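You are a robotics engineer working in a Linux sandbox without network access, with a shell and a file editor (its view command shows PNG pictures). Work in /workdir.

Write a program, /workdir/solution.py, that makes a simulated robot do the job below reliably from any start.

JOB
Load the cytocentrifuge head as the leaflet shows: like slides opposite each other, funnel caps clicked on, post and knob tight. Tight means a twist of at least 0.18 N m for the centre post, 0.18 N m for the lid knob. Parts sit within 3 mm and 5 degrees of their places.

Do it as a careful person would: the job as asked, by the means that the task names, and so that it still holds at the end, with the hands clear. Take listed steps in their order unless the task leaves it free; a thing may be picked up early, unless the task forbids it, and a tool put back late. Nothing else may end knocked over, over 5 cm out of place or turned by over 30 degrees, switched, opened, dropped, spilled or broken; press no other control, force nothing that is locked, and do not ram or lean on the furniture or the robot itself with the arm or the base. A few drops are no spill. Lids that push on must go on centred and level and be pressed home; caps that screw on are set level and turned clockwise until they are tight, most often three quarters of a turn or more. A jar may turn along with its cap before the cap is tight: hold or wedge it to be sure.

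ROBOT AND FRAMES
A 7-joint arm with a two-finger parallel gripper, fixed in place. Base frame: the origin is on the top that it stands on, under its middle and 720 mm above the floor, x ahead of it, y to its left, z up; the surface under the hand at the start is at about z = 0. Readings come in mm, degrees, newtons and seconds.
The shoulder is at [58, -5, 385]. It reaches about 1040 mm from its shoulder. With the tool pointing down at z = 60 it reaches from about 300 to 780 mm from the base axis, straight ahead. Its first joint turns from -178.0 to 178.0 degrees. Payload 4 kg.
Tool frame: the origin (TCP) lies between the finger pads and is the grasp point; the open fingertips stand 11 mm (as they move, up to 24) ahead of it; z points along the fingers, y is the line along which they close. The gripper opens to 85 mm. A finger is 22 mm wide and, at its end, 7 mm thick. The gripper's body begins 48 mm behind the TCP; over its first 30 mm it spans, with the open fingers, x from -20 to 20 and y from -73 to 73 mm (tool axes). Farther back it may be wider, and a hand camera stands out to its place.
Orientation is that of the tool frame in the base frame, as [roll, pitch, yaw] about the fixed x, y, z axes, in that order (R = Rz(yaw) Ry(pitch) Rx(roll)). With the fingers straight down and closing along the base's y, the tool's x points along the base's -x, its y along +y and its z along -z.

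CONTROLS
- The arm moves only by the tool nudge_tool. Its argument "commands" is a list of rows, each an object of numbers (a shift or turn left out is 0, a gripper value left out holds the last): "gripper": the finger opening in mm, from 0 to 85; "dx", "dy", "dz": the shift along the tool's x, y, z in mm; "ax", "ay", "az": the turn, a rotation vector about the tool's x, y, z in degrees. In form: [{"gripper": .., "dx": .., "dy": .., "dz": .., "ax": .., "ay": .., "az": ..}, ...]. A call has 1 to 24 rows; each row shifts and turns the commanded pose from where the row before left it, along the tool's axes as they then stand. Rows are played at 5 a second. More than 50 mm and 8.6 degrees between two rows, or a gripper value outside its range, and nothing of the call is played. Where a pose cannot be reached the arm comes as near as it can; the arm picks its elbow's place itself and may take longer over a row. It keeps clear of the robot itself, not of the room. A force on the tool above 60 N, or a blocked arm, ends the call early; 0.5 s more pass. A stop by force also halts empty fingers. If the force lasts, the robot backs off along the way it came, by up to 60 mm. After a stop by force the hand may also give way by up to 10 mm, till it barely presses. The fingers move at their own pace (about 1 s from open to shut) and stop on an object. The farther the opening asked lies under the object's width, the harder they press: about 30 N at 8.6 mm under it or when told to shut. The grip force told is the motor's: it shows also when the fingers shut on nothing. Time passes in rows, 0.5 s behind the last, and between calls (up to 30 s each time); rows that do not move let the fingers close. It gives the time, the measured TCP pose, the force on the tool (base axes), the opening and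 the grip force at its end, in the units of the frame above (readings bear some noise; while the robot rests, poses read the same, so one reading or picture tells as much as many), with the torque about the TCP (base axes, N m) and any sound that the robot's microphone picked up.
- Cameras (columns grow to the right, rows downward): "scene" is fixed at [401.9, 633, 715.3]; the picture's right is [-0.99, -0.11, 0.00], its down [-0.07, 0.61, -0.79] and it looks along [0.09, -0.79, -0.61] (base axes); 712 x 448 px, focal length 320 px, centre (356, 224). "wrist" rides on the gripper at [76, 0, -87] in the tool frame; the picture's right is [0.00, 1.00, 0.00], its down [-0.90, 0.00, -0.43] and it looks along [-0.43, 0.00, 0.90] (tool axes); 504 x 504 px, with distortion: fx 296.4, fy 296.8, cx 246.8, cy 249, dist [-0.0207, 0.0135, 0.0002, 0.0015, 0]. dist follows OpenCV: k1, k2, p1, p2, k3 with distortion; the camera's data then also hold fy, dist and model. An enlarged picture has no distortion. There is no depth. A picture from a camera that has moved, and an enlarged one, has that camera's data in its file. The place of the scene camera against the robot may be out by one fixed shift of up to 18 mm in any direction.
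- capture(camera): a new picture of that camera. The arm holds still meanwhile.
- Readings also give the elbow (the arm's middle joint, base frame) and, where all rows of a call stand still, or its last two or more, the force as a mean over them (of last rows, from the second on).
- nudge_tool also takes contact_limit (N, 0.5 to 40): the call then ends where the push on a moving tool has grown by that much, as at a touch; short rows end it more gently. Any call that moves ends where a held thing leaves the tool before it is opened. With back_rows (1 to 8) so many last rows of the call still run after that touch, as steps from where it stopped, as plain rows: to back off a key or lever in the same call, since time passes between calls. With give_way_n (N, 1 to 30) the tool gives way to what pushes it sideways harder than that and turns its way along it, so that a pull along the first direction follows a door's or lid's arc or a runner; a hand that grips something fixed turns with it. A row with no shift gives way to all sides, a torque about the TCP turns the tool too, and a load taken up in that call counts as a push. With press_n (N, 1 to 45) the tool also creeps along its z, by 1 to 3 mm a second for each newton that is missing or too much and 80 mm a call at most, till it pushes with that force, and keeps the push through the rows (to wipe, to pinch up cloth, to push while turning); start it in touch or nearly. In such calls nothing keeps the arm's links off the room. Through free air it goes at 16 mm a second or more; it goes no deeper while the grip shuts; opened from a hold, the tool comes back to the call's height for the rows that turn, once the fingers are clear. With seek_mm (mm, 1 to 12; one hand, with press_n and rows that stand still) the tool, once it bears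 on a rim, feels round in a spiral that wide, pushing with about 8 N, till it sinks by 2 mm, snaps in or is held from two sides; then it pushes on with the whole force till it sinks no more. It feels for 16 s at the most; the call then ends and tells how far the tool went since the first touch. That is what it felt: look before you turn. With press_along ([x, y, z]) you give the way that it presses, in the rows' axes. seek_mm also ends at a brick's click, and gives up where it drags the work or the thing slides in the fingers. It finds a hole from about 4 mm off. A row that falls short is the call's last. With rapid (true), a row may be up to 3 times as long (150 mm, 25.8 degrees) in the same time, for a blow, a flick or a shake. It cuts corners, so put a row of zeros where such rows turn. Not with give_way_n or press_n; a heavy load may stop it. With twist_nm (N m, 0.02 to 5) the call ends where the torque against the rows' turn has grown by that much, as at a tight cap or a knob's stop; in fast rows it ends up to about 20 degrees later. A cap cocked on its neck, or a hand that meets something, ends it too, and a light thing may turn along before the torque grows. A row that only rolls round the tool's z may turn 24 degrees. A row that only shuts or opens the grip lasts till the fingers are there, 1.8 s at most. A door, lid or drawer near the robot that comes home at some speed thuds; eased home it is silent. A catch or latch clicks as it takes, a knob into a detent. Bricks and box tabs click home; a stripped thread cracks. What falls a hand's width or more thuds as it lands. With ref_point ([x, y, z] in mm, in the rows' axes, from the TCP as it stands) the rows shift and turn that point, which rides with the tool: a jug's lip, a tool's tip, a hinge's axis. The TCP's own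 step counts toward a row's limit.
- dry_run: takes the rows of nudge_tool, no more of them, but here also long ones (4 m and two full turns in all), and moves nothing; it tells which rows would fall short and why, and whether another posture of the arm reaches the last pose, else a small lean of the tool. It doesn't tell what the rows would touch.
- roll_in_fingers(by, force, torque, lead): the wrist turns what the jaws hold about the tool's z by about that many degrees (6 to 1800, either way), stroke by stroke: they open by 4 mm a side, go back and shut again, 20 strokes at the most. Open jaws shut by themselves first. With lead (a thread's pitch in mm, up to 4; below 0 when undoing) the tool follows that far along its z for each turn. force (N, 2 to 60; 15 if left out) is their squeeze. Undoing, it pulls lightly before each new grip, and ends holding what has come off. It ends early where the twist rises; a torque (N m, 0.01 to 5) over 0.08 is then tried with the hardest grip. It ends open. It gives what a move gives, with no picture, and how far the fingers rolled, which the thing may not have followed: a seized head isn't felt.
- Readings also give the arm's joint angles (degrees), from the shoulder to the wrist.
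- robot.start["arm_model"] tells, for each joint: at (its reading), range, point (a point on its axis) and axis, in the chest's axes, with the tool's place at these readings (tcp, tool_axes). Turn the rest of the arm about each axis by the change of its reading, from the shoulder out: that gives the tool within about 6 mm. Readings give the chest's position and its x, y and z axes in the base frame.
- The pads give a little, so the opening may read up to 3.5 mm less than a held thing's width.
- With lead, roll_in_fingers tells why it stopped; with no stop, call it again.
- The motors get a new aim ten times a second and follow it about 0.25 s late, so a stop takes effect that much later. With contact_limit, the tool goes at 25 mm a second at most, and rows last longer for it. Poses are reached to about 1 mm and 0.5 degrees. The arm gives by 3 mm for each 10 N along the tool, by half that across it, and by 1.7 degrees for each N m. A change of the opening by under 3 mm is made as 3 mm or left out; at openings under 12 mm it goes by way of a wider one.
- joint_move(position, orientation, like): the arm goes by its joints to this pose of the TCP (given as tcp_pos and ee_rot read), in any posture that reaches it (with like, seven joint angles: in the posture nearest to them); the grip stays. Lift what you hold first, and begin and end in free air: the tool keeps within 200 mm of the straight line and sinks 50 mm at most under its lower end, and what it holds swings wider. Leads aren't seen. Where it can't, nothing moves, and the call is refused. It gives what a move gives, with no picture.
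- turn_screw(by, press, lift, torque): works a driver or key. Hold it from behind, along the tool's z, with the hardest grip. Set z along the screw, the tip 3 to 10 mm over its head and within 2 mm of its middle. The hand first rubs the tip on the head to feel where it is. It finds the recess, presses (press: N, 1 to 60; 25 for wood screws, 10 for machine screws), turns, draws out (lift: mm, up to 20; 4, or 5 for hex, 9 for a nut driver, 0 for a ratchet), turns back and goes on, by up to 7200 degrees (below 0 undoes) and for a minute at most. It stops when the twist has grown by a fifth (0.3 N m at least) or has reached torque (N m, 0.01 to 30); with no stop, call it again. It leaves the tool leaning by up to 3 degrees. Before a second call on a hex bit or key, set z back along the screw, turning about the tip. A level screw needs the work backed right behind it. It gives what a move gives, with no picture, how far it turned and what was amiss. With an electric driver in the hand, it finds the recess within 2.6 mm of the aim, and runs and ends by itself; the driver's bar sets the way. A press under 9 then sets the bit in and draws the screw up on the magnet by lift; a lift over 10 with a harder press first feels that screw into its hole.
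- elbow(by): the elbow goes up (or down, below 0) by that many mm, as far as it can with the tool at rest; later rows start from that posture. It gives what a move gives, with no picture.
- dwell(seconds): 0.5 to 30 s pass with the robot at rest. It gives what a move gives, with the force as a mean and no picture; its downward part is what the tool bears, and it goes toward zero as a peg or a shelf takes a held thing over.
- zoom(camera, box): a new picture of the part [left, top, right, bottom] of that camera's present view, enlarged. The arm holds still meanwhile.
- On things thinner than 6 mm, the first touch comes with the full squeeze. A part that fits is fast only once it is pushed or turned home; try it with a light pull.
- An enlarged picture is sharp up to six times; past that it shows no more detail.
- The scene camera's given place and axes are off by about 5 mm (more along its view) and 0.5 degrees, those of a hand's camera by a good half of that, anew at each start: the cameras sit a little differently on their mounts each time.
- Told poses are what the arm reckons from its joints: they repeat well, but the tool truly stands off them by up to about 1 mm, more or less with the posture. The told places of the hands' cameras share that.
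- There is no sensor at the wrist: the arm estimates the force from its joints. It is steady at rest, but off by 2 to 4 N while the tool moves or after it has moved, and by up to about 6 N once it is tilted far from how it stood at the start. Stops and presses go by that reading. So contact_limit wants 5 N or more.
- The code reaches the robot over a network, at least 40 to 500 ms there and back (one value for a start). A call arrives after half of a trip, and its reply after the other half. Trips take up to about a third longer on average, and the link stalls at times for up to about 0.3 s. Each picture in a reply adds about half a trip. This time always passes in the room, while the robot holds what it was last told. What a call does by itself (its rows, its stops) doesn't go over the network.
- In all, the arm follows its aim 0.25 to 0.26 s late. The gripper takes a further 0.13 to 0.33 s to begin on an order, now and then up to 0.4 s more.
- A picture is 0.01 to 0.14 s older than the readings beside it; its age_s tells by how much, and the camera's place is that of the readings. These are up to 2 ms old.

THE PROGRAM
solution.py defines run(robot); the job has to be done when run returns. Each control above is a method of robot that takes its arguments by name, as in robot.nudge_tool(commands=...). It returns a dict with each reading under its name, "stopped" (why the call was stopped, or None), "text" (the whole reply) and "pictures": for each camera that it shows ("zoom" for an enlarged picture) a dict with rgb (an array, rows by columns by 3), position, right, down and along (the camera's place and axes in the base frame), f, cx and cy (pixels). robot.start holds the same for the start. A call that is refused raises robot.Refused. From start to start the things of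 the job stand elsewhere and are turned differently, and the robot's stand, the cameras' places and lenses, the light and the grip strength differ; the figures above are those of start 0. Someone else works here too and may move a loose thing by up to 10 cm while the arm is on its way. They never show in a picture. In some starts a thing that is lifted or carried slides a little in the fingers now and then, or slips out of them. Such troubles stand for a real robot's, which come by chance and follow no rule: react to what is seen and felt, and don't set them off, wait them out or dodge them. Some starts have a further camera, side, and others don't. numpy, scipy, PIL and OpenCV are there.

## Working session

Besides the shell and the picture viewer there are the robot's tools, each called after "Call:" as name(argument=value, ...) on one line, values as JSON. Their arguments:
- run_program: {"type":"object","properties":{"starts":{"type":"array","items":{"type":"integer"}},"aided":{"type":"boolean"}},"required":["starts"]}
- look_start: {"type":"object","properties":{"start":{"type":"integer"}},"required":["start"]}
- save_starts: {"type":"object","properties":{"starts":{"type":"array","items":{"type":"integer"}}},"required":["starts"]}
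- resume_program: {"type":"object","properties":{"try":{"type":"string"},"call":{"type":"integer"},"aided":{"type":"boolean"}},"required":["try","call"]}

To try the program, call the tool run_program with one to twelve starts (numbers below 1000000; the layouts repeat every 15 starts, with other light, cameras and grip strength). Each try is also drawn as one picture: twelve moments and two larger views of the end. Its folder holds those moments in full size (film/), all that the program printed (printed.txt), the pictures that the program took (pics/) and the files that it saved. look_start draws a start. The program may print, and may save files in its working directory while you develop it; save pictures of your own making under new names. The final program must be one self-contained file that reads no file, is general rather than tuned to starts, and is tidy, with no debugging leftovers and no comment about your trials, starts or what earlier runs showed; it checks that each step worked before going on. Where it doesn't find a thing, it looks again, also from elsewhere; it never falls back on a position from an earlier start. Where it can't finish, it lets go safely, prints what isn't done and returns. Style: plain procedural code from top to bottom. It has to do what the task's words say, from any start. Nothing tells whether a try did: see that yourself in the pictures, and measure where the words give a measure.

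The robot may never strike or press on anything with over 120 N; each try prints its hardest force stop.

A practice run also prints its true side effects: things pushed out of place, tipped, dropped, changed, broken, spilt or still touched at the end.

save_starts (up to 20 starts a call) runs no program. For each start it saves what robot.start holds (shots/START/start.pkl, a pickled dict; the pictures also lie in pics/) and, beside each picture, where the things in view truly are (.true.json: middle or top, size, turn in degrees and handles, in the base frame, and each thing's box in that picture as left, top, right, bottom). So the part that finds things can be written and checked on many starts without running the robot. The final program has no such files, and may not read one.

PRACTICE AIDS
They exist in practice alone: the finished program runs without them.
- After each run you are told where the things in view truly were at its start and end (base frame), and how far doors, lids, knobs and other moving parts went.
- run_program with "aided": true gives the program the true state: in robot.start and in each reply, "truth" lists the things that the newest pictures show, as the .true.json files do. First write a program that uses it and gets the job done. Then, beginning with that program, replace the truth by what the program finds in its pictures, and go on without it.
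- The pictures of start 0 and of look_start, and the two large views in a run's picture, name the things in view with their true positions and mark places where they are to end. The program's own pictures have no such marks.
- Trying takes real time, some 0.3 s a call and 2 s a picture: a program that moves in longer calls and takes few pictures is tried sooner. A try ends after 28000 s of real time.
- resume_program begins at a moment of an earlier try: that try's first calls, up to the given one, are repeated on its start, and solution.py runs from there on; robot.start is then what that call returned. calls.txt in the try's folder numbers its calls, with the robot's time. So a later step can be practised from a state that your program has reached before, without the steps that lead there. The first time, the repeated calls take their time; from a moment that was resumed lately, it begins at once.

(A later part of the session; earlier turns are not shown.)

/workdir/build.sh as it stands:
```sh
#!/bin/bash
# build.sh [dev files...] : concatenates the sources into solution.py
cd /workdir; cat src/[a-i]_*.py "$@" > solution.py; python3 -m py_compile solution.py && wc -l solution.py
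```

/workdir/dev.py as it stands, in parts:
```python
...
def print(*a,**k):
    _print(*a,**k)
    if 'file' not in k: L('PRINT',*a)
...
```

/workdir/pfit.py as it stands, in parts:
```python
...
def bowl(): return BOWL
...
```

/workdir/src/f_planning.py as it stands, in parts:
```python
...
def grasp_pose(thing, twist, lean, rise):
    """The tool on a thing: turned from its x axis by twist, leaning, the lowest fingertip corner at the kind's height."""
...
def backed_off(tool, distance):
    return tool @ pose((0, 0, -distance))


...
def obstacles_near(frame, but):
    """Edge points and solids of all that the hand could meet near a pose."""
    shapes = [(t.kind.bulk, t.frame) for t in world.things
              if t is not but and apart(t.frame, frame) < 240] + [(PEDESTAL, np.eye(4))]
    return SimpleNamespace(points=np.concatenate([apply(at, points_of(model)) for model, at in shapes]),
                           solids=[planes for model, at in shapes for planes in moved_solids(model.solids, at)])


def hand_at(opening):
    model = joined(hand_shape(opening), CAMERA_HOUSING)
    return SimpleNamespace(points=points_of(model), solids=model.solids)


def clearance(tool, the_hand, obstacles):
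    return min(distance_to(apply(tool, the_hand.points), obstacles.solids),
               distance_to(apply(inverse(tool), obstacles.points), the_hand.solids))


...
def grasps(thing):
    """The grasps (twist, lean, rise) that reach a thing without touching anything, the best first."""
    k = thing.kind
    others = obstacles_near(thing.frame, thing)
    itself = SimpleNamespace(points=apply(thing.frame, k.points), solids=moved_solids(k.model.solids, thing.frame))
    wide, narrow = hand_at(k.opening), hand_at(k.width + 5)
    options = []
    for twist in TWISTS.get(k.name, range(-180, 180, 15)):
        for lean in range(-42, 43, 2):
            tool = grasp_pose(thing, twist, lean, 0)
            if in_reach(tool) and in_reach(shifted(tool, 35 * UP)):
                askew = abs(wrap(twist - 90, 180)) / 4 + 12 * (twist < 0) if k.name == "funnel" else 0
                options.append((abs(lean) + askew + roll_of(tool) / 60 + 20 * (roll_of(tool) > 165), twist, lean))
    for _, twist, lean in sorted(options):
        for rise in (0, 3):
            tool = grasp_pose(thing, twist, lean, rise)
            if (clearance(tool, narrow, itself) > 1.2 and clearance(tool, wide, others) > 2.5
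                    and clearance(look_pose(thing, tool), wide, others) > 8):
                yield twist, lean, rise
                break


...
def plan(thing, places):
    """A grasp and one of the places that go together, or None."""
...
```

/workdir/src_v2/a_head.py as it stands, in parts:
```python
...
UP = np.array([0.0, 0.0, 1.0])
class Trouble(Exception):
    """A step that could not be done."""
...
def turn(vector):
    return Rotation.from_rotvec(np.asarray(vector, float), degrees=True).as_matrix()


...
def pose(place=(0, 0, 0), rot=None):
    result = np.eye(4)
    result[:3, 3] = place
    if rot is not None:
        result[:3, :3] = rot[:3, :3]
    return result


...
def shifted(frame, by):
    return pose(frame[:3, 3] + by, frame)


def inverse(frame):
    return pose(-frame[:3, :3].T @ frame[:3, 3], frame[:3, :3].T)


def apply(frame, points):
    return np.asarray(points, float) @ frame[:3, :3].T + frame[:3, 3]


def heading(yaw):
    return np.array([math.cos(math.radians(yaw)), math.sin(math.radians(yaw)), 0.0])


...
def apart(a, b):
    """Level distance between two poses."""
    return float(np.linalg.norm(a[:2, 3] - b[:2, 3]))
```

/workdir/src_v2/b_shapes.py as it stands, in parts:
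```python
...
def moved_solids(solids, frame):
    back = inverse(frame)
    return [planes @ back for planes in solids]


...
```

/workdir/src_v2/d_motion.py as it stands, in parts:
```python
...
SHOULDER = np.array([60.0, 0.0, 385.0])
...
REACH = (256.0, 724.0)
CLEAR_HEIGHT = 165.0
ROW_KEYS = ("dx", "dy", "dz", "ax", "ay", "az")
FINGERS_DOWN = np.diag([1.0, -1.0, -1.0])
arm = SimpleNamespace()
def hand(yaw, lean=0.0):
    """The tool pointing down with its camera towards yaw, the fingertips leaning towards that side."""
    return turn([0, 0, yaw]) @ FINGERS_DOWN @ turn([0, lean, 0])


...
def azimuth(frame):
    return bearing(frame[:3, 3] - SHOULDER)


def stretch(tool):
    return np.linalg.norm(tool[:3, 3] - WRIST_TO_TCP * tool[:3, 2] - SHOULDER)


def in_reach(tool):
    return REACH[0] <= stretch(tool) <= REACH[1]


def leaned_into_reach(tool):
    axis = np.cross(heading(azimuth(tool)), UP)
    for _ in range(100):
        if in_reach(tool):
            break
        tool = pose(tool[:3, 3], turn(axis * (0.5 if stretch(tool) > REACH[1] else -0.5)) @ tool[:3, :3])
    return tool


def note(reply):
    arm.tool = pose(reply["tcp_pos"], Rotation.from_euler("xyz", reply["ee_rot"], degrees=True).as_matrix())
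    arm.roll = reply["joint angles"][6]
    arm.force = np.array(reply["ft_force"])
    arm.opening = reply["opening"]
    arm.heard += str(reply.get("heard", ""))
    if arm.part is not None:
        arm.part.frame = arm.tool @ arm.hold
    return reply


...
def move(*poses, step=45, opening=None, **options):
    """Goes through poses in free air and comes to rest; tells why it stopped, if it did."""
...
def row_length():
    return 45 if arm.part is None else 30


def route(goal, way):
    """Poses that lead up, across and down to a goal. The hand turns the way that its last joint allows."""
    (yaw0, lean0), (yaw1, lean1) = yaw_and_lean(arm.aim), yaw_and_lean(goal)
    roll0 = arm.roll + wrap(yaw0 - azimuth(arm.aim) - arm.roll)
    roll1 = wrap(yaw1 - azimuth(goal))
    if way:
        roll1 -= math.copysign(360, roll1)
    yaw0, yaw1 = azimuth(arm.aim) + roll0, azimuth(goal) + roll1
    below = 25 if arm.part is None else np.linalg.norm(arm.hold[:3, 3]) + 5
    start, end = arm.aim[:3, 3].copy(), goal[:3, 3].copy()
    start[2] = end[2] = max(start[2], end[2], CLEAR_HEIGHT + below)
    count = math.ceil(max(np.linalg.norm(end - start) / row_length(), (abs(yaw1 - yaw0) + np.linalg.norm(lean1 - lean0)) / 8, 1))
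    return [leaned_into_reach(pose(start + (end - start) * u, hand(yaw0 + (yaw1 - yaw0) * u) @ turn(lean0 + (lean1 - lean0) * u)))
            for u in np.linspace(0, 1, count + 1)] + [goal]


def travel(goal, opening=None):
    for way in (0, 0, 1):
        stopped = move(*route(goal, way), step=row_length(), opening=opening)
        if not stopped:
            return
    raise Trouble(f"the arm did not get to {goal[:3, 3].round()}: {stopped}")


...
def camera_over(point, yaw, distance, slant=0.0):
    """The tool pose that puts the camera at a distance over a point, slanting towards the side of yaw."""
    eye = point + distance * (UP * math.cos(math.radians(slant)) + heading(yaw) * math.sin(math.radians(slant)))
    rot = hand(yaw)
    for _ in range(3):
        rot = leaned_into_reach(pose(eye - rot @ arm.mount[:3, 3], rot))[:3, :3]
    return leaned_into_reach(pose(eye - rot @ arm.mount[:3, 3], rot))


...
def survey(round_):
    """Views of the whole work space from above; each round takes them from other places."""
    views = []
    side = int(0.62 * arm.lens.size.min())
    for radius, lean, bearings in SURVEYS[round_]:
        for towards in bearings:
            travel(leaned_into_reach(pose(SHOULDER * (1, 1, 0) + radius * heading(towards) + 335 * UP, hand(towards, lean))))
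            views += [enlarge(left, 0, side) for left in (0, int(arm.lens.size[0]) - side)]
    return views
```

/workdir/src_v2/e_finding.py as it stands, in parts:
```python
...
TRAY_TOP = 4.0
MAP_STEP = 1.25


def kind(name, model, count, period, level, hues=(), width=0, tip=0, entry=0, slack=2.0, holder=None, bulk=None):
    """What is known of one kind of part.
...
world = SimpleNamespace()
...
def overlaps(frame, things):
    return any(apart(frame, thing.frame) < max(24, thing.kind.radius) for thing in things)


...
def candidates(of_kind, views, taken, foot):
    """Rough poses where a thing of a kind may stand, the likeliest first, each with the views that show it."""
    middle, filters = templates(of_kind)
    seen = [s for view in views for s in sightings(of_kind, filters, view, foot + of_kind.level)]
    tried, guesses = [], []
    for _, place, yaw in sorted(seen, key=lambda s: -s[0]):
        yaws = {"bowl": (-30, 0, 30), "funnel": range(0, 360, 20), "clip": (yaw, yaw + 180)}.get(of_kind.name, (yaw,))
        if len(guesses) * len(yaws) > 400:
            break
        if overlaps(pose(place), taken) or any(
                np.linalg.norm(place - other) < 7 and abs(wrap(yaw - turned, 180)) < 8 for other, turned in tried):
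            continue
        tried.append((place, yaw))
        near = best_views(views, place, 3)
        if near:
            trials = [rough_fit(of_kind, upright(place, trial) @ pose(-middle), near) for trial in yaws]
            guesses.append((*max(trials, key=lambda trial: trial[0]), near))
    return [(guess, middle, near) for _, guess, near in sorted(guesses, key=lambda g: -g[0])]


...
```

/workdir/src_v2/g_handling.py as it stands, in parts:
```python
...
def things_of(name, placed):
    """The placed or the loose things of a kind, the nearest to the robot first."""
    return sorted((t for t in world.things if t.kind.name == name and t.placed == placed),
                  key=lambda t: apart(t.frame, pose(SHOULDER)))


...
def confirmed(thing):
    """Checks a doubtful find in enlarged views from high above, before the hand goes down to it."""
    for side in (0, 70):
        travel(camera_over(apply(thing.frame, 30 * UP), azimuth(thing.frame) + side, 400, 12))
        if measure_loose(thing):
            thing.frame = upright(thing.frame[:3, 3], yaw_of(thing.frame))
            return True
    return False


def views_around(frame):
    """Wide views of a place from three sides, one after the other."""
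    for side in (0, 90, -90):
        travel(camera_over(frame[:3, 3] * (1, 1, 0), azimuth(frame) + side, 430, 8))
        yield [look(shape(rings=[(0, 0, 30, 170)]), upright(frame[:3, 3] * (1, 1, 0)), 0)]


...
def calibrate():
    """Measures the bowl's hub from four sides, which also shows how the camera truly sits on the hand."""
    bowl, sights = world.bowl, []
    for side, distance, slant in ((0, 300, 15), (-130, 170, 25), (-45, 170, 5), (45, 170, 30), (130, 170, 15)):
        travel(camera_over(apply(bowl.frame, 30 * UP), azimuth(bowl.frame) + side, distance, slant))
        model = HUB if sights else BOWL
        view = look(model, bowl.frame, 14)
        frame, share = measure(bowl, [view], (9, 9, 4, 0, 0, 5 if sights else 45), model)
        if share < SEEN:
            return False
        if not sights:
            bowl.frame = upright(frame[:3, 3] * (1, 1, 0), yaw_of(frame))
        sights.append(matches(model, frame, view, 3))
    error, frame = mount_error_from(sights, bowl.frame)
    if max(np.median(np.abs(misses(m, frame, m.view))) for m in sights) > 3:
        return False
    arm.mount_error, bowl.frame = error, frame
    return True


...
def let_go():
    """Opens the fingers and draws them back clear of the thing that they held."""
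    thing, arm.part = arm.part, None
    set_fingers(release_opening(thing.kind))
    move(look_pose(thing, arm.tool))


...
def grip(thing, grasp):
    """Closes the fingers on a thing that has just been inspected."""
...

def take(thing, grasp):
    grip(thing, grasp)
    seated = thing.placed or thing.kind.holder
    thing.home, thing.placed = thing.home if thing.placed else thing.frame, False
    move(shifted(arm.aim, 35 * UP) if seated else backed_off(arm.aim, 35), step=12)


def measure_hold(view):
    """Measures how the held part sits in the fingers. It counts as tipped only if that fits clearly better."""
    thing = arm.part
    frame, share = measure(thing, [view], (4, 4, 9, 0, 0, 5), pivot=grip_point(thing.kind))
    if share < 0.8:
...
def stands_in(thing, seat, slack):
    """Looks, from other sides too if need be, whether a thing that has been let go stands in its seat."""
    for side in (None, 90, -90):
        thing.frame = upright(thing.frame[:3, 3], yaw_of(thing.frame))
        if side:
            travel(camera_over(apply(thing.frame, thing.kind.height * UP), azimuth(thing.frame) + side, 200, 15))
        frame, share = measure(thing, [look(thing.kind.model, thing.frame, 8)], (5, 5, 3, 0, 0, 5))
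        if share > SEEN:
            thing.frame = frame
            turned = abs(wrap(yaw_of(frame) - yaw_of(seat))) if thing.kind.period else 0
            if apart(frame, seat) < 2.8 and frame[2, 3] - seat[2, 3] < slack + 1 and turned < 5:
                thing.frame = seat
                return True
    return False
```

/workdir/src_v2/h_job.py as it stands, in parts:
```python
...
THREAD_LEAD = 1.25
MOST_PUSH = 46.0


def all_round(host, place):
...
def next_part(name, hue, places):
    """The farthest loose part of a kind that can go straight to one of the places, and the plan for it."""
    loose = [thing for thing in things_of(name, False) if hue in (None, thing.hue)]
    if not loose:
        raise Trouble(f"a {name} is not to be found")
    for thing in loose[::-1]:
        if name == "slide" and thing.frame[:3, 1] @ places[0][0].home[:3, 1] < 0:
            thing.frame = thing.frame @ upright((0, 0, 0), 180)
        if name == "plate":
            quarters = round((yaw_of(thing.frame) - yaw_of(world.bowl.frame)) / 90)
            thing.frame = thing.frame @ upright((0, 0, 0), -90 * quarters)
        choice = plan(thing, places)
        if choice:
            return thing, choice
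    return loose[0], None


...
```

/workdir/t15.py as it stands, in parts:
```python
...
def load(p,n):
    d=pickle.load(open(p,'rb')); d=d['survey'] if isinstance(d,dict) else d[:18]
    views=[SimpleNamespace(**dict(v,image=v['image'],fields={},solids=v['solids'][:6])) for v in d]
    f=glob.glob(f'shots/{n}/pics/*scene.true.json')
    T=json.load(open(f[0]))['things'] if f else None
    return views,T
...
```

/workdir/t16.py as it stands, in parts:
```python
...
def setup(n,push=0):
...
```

```bash
cd /workdir && cat > edit.py <<'EOF'
def sub(path,a,b):
    s=open(path).read(); assert s.count(a)==1,(path,a,s.count(a)); open(path,'w').write(s.replace(a,b))
EOF
python3 - <<'EOF'
from edit import sub
D='src/d_motion.py'
sub(D,'''def leaned_into_reach(tool):
    axis = np.cross(heading(azimuth(tool)), UP)
    for _ in range(100):
        if in_reach(tool):
            break
        tool = pose(tool[:3, 3], turn(axis * (0.5 if stretch(tool) > REACH[1] else -0.5)) @ tool[:3, :3])
    return tool
''','''def leaned_into_reach(tool, pivot=None):
    """Leans the tool about a point (its TCP if none is given) until the wrist is within the arm's reach."""
    pivot = pose(tool[:3, 3] if pivot is None else pivot)
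    axis = np.cross(heading(azimuth(pivot)), UP)
    for _ in range(100):
        if in_reach(tool):
            break
        tool = pivot @ pose(rot=turn(axis * (0.5 if stretch(tool) > REACH[1] else -0.5))) @ inverse(pivot) @ tool
    return tool
''')
sub(D,'''    arm.roll = reply["joint angles"][6]
''','''    arm.swing, arm.roll = reply["joint angles"][2], reply["joint angles"][6]
''')
sub(D,'''def route(goal, way):
    """Poses that lead up, across and down to a goal. The hand turns the way that its last joint allows."""
''','''def route(goal, other_way):
    """Poses that lead up, across and down to a goal. The hand turns the way that its last joint allows."""
''')
sub(D,'''    if way:
        roll1''','''    if other_way:
        roll1''')
sub(D,'''def travel(goal, opening=None):
    for way in (0, 0, 1):
        stopped = move(*route(goal, way), step=row_length(), opening=opening)
        if not stopped:
            return
    raise Trouble(f"the arm did not get to {goal[:3, 3].round()}: {stopped}")
''','''def head_for(goal, opening=None):
    """Goes to a goal over the things and keeps the elbow up; tells why it did not get there, if so."""
    stopped = None
    for _ in range(4):
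        if abs(arm.swing) > MOST_SWING or "blocked" in str(stopped):
            note(arm.robot.elbow(by=200))
        stopped = move(*route(goal, stopped and abs(arm.roll) > 172), step=row_length(), opening=opening)
        if not stopped:
            break
    return stopped


def travel(goal, opening=None):
    stopped = head_for(goal, opening)
    if stopped:
        raise Trouble(f"the arm did not get to {goal[:3, 3].round()}: {stopped}")
''')
sub(D,'''CLEAR_HEIGHT = 165.0
''','''MOST_SWING = 68.0
CLEAR_HEIGHT = 165.0
''')
sub(D,'''    rot = hand(yaw)
    for _ in range(3):
        rot = leaned_into_reach(pose(eye - rot @ arm.mount[:3, 3], rot))[:3, :3]
    return leaned_into_reach(pose(eye - rot @ arm.mount[:3, 3], rot))
''','''    return leaned_into_reach(pose(eye - hand(yaw) @ arm.mount[:3, 3], hand(yaw)), point)
''')
sub(D,'''            travel(leaned_into_reach(pose(SHOULDER * (1, 1, 0) + radius * heading(towards) + 335 * UP, hand(towards, lean))))
''','''            place = SHOULDER * (1, 1, 0) + radius * heading(towards) + 335 * UP
            head_for(leaned_into_reach(pose(place, hand(towards, lean))))
''')
G='src/g_handling.py'
sub(G,'travel(camera_over(apply(thing.frame, 30 * UP), azimuth(thing.frame) + side, 400, 12))','head_for(camera_over(apply(thing.frame, 30 * UP), azimuth(thing.frame) + side, 400, 12))')
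sub(G,'travel(camera_over(frame[:3, 3] * (1, 1, 0), azimuth(frame) + side, 430, 8))','head_for(camera_over(frame[:3, 3] * (1, 1, 0), azimuth(frame) + side, 430, 8))')
sub(G,'travel(camera_over(apply(bowl.frame, 30 * UP), azimuth(bowl.frame) + side, distance, slant))','head_for(camera_over(apply(bowl.frame, 30 * UP), azimuth(bowl.frame) + side, distance, slant))')
sub(G,'travel(camera_over(apply(thing.frame, thing.kind.height * UP), azimuth(thing.frame) + side, 200, 15))','head_for(camera_over(apply(thing.frame, thing.kind.height * UP), azimuth(thing.frame) + side, 200, 15))')
sub(G,'''def take(thing, grasp):
    grip(thing, grasp)
    seated = thing.placed or thing.kind.holder
    thing.home, thing.placed = thing.home if thing.placed else thing.frame, False
    move(shifted(arm.aim, 35 * UP) if seated else backed_off(arm.aim, 35), step=12)
''','''def take(thing, grasp):
    """Grips a thing and lifts it. If it does not come freely, it is put down again."""
    grip(thing, grasp)
    way = UP if thing.placed or thing.kind.holder else -arm.aim[:3, 2]
    thing.home, thing.placed = thing.home if thing.placed else thing.frame, False
    if move(shifted(arm.aim, 14 * way), step=7):
        move(shifted(arm.aim, -14 * way), step=2, contact_limit=9)
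        let_go()
        raise Trouble(f"the {thing.kind.name} sticks where it stands")
    move(shifted(arm.aim, 21 * way), step=12)
''')
sub('src/f_planning.py','range(-42, 43, 2)','range(-54, 55, 2)')
sub('src/e_finding.py','''        if overlaps(pose(place), taken) or any(
''','''        if apart(pose(place), pose(SHOULDER)) > FARTHEST or overlaps(pose(place), taken) or any(
''')
sub('src/e_finding.py','''MAP_STEP = 1.25
''','''MAP_STEP = 1.25
FARTHEST = 985.0
''')
H='src/h_job.py'
sub(H,'''    """The farthest loose part of a kind that can go straight to one of the places, and the plan for it."""
''','''    """The farthest loose part of a kind that can go straight to one of the places, and the plan for it.

    The hand leans steeply for that only if there is no other way."""
''')
sub(H,'''        if choice:
            return thing, choice
    return loose[0], None
''','''        if choice and (abs(choice[0][1]) <= EASY_LEAN or thing is loose[0] and not things_of(name, True)):
            return thing, choice
    return loose[0], None
''')
sub(H,'''MOST_PUSH = 46.0
''','''MOST_PUSH = 46.0
EASY_LEAN = 26
''')
EOF
time python3 t16.py 0 35
```

```text
0 0.0 r734(90,-8,0) r675(90,0,0) via r795(45,-16,3) r675(90,0,0) via r857(-135,30,0) r675(90,0,0)
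0 35.0 r769(90,-22,0) r709(90,0,0) via r830(45,-24,3) r709(90,0,0) via r892(-135,38,0) r709(90,0,0)
1 0.0 r776(90,-20,0) r724(90,-4,0) via r830(-135,24,3) r724(90,-4,0) via r887(-135,36,0) r724(90,-4,0)
1 35.0 r758(90,-14,0) via r811(90,-34,0) r758(90,-14,0) via r865(-135,30,0) r758(90,-14,0) via r922(-135,44,3) r758(90,-14,0)
2 0.0 r749(90,-12,0) r695(90,0,0) via r805(-135,18,3) r695(90,0,0) via r864(-135,30,0) r695(90,0,0)
2 35.0 r784(90,-26,0) r730(90,-6,0) via r840(-135,26,3) r730(90,-6,0) via r899(-135,38,0) r730(90,-6,0)
3 0.0 r767(90,-18,0) r713(90,-2,0) via r825(-135,22,3) r713(90,-2,0) via r883(-135,34,0) r713(90,-2,0)
3 35.0 r748(90,-12,0) via r802(90,-34,0) r748(90,-12,0) via r860(-135,30,0) r748(90,-12,0) via r918(-135,42,0) r748(90,-12,0)
4 0.0 r456(-90,0,0) r447(-90,0,0) r442(-90,0,0) r439(-90,0,0)
4 35.0 r490(-90,0,0) r481(-90,0,0) r477(-90,0,0) r473(-90,0,0)
5 0.0 r728(90,-6,0) r669(90,0,0) via r788(-135,16,3) r669(90,0,0) via r850(45,-28,0) r669(90,0,0)
5 35.0 r763(90,-20,0) r704(90,0,0) via r823(-135,22,3) r704(90,0,0) via r885(45,-36,0) r704(90,0,0)
6 0.0 r748(90,-12,0) r693(90,0,0) via r806(-135,18,3) r693(90,0,0) via r865(-135,30,0) r693(90,0,0)
6 35.0 r783(90,-26,0) r727(90,-6,0) via r841(-135,26,3) r727(90,-6,0) via r900(-135,38,0) r727(90,-6,0)
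7 0.0 r714(90,-2,0) via r774(90,-28,0) r714(90,-2,0) via r836(45,-26,3) r714(90,-2,0) via r898(-135,40,0) r714(90,-2,0)
7 35.0 r749(90,-14,0) via r809(-135,20,3) r749(90,-14,0) via r871(45,-32,0) r749(90,-14,0) r933 NONE
8 0.0 r747(90,-12,0) r689(90,0,0) via r806(-135,18,3) r689(90,0,0) via r866(45,-32,0) r689(90,0,0)
8 35.0 r782(90,-26,0) r724(90,-6,0) via r841(-135,26,3) r724(90,-6,0) via r901(-135,40,0) r724(90,-6,0)
9 0.0 r712(90,0,0) r653(90,0,0) via r775(45,-12,3) r653(90,0,0) via r838(45,-26,3) r653(90,0,0)
9 35.0 r747(90,-14,0) r687(90,0,0) via r810(45,-20,3) r687(90,0,0) via r873(45,-34,0) r687(90,0,0)
10 0.0 r757(90,-16,0) r700(90,0,0) via r817(-135,20,3) r700(90,0,0) via r877(45,-34,0) r700(90,0,0)
10 35.0 r735(90,-8,0) via r792(90,-32,0) r735(90,-8,0) via r852(-135,28,0) r735(90,-8,0) via r912(-135,42,0) r735(90,-8,0)
11 0.0 r725(90,-6,0) via r785(90,-32,0) r725(90,-6,0) via r846(45,-28,0) r725(90,-6,0) via r909(-135,42,0) r725(90,-6,0)
11 35.0 r759(90,-18,0) via r820(-135,22,3) r759(90,-18,0) via r881(45,-34,0) r759(90,-18,0) r944 NONE
12 0.0 r754(90,-14,0) r702(90,0,0) via r809(-135,20,3) r702(90,0,0) via r867(-135,32,0) r702(90,0,0)
12 35.0 r789(90,-26,0) r736(90,-8,0) via r844(-135,26,3) r736(90,-8,0) via r902(-135,38,0) r736(90,-8,0)
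13 0.0 r756(90,-16,0) r703(90,0,0) via r813(-135,20,3) r703(90,0,0) via r871(-135,32,0) r703(90,0,0)
13 35.0 r738(90,-8,0) via r791(90,-28,0) r738(90,-8,0) via r848(-135,28,0) r738(90,-8,0) via r906(-135,40,0) r738(90,-8,0)
14 0.0 r751(90,-14,0) r696(90,0,0) via r809(-135,20,3) r696(90,0,0) via r868(-135,32,0) r696(90,0,0)
14 35.0 r730(90,-6,0) via r786(90,-28,0) r730(90,-6,0) via r844(-135,26,3) r730(90,-6,0) via r903(-135,40,0) r730(90,-6,0)
real	4m36.668s
user	4m36.320s
sys	0m0.425s
```

Call:
save_starts(starts=[1016,1031,1012])

```text
shots/1016: start.pkl, pics/000_scene.true.json, pics/000_wrist.true.json
shots/1031: start.pkl, pics/000_scene.true.json, pics/000_wrist.true.json
shots/1012: start.pkl, pics/000_scene.true.json, pics/000_wrist.true.json
```

```bash
cd /workdir && python3 -c "
import json,pickle
for n in (11,1016,1031,7,1012):
    t=json.load(open(f'shots/{n}/pics/000_scene.true.json'))['things']; s=pickle.load(open(f'shots/{n}/start.pkl','rb'))
    print(n,s['tcp_pos'],[(x['name'][-6:],x['centre'][:2],x['yaw']) for x in t if x['name'] in('rotor bowl','sample funnel','carrier plate')])
"
cat > t17.py <<'EOF'
from t16 import *
for n,push in ((7,35),(11,35)):
    setup(n,push)
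    F=things_of('funnel',False); t=F[-1]; homes=[f.frame for f in F[:-1]]
    world.things=[x for x in world.things if x not in F[:-1]] if False else [x for x in world.things if all(x is not f for f in F[:-1])]
    print(n,list(grasps(t))[:8])
    for h in homes: print(apart(h,pose(SHOULDER)),(plan(t,[(SimpleNamespace(frame=h),np.eye(4))]) or [None])[0])
    k=t.kind; itself = SimpleNamespace(points=apply(t.frame, k.points), solids=moved_solids(k.model.solids, t.frame)); others=obstacles_near(t.frame,t)
    for tw in (45,-135,0,180):
        for ln in range(-54,55,4):
            g=grasp_pose(t,tw,ln,0)
            if in_reach(g): print(tw,ln,in_reach(shifted(g,35*UP)),[round(clearance(grasp_pose(t,tw,ln,r),hand_at(27),itself),1) for r in (0,3)],round(clearance(g,hand_at(40),others),1),round(stretch(g)))
EOF
python3 t17.py
```

```text
11 [506.1, -197.4, 352.0] [('r bowl', [559.0, -7.0], 135.0), (' plate', [361.0, 118.0], 138.0), ('funnel', [958.0, -182.0], 142.0), ('funnel', [902.0, -140.0], 142.0), ('funnel', [847.0, -97.0], 142.0), ('funnel', [791.0, -54.0], 142.0)]
1016 [540.9, 56.5, 273.5] [('r bowl', [559.0, -7.0], 135.0), (' plate', [361.0, 118.0], 138.0), ('funnel', [958.0, -182.0], 142.0), ('funnel', [902.0, -140.0], 142.0), ('funnel', [847.0, -97.0], 142.0), ('funnel', [791.0, -54.0], 142.0)]
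1031 [501.4, -141.9, 293.9] [('r bowl', [559.0, -7.0], 135.0), (' plate', [361.0, 118.0], 138.0), ('funnel', [958.0, -182.0], 142.0), ('funnel', [902.0, -140.0], 142.0), ('funnel', [847.0, -97.0], 142.0), ('funnel', [791.0, -54.0], 142.0)]
7 [520.8, -156.3, 281.0] [('r bowl', [559.0, -78.0], 135.0), (' plate', [357.0, 61.0], 131.0), ('funnel', [929.0, -252.0], 138.0), ('funnel', [878.0, -204.0], 138.0), ('funnel', [826.0, -157.0], 138.0), ('funnel', [774.0, -110.0], 138.0)]
1012 [515.7, 21.0, 341.0] [('r bowl', [559.0, -78.0], 135.0), (' plate', [357.0, 61.0], 131.0), ('funnel', [929.0, -252.0], 138.0), ('funnel', [878.0, -204.0], 138.0), ('funnel', [826.0, -157.0], 138.0), ('funnel', [774.0, -110.0], 138.0)]
7 []
749.4669962126827 None
809.709507734584 None
871.4265289853778 None
45 -54 True [np.float64(1.0), np.float64(2.5)] -25.0 709
45 -50 True [np.float64(1.0), np.float64(2.5)] -20.9 719
-135 50 True [np.float64(1.0), np.float64(2.5)] -1.4 719
-135 54 True [np.float64(1.0), np.float64(2.5)] -9.3 709
11 []
759.9359708250996 None
820.6264686590345 None
881.8088984688139 None
45 -54 True [np.float64(1.0), np.float64(2.5)] -22.1 719
-135 54 True [np.float64(1.0), np.float64(2.5)] -9.3 719
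```

```bash
cd /workdir && sort -k2 -n /tmp/mem.txt | tail -3; tail -2 /tmp/mem.txt; ps aux | grep -v grep | grep -i "mem.txt\|sleep" | head; free -m; df -h /workdir | tail -1; du -sh runs; ./build.sh dev.py
```

```text
09:36:28 Mem: 3984 402 3546 13 271 3582 0.98 0.68 0.34 2/133 6146
09:37:28 Mem: 3984 404 3550 13 265 3580 0.99 0.74 0.38 3/133 6152
09:38:28 Mem: 3984 355 3588 13 276 3629 0.47 0.65 0.37 2/128 6206
09:37:28 Mem: 3984 404 3550 13 265 3580 0.99 0.74 0.38 3/133 6152
09:38:28 Mem: 3984 355 3588 13 276 3629 0.47 0.65 0.37 2/128 6206
agent     6207  0.0  0.0   7696  3400 ?        S    09:38   0:00 sleep 60
               total        used        free      shared  buff/cache   available
Mem:            3984         352        3543          13         325        3632
Swap:              0           0           0
/dev/vda        252G  4.9G   77G   6% /
3.5G	runs
1451 solution.py
```

```bash
cd /workdir && sort -k4 -n /tmp/mem.txt | tail -3
```

```text
07:58:26 Mem: 3984 2308 1303 13 601 1676 5.73 3.42 1.91 8/166 4770
07:56:25 Mem: 3984 2494 1118 13 600 1490 4.12 1.98 1.28 11/170 4745
07:57:26 Mem: 3984 2507 1109 13 597 1477 5.87 2.87 1.64 8/169 4751
```

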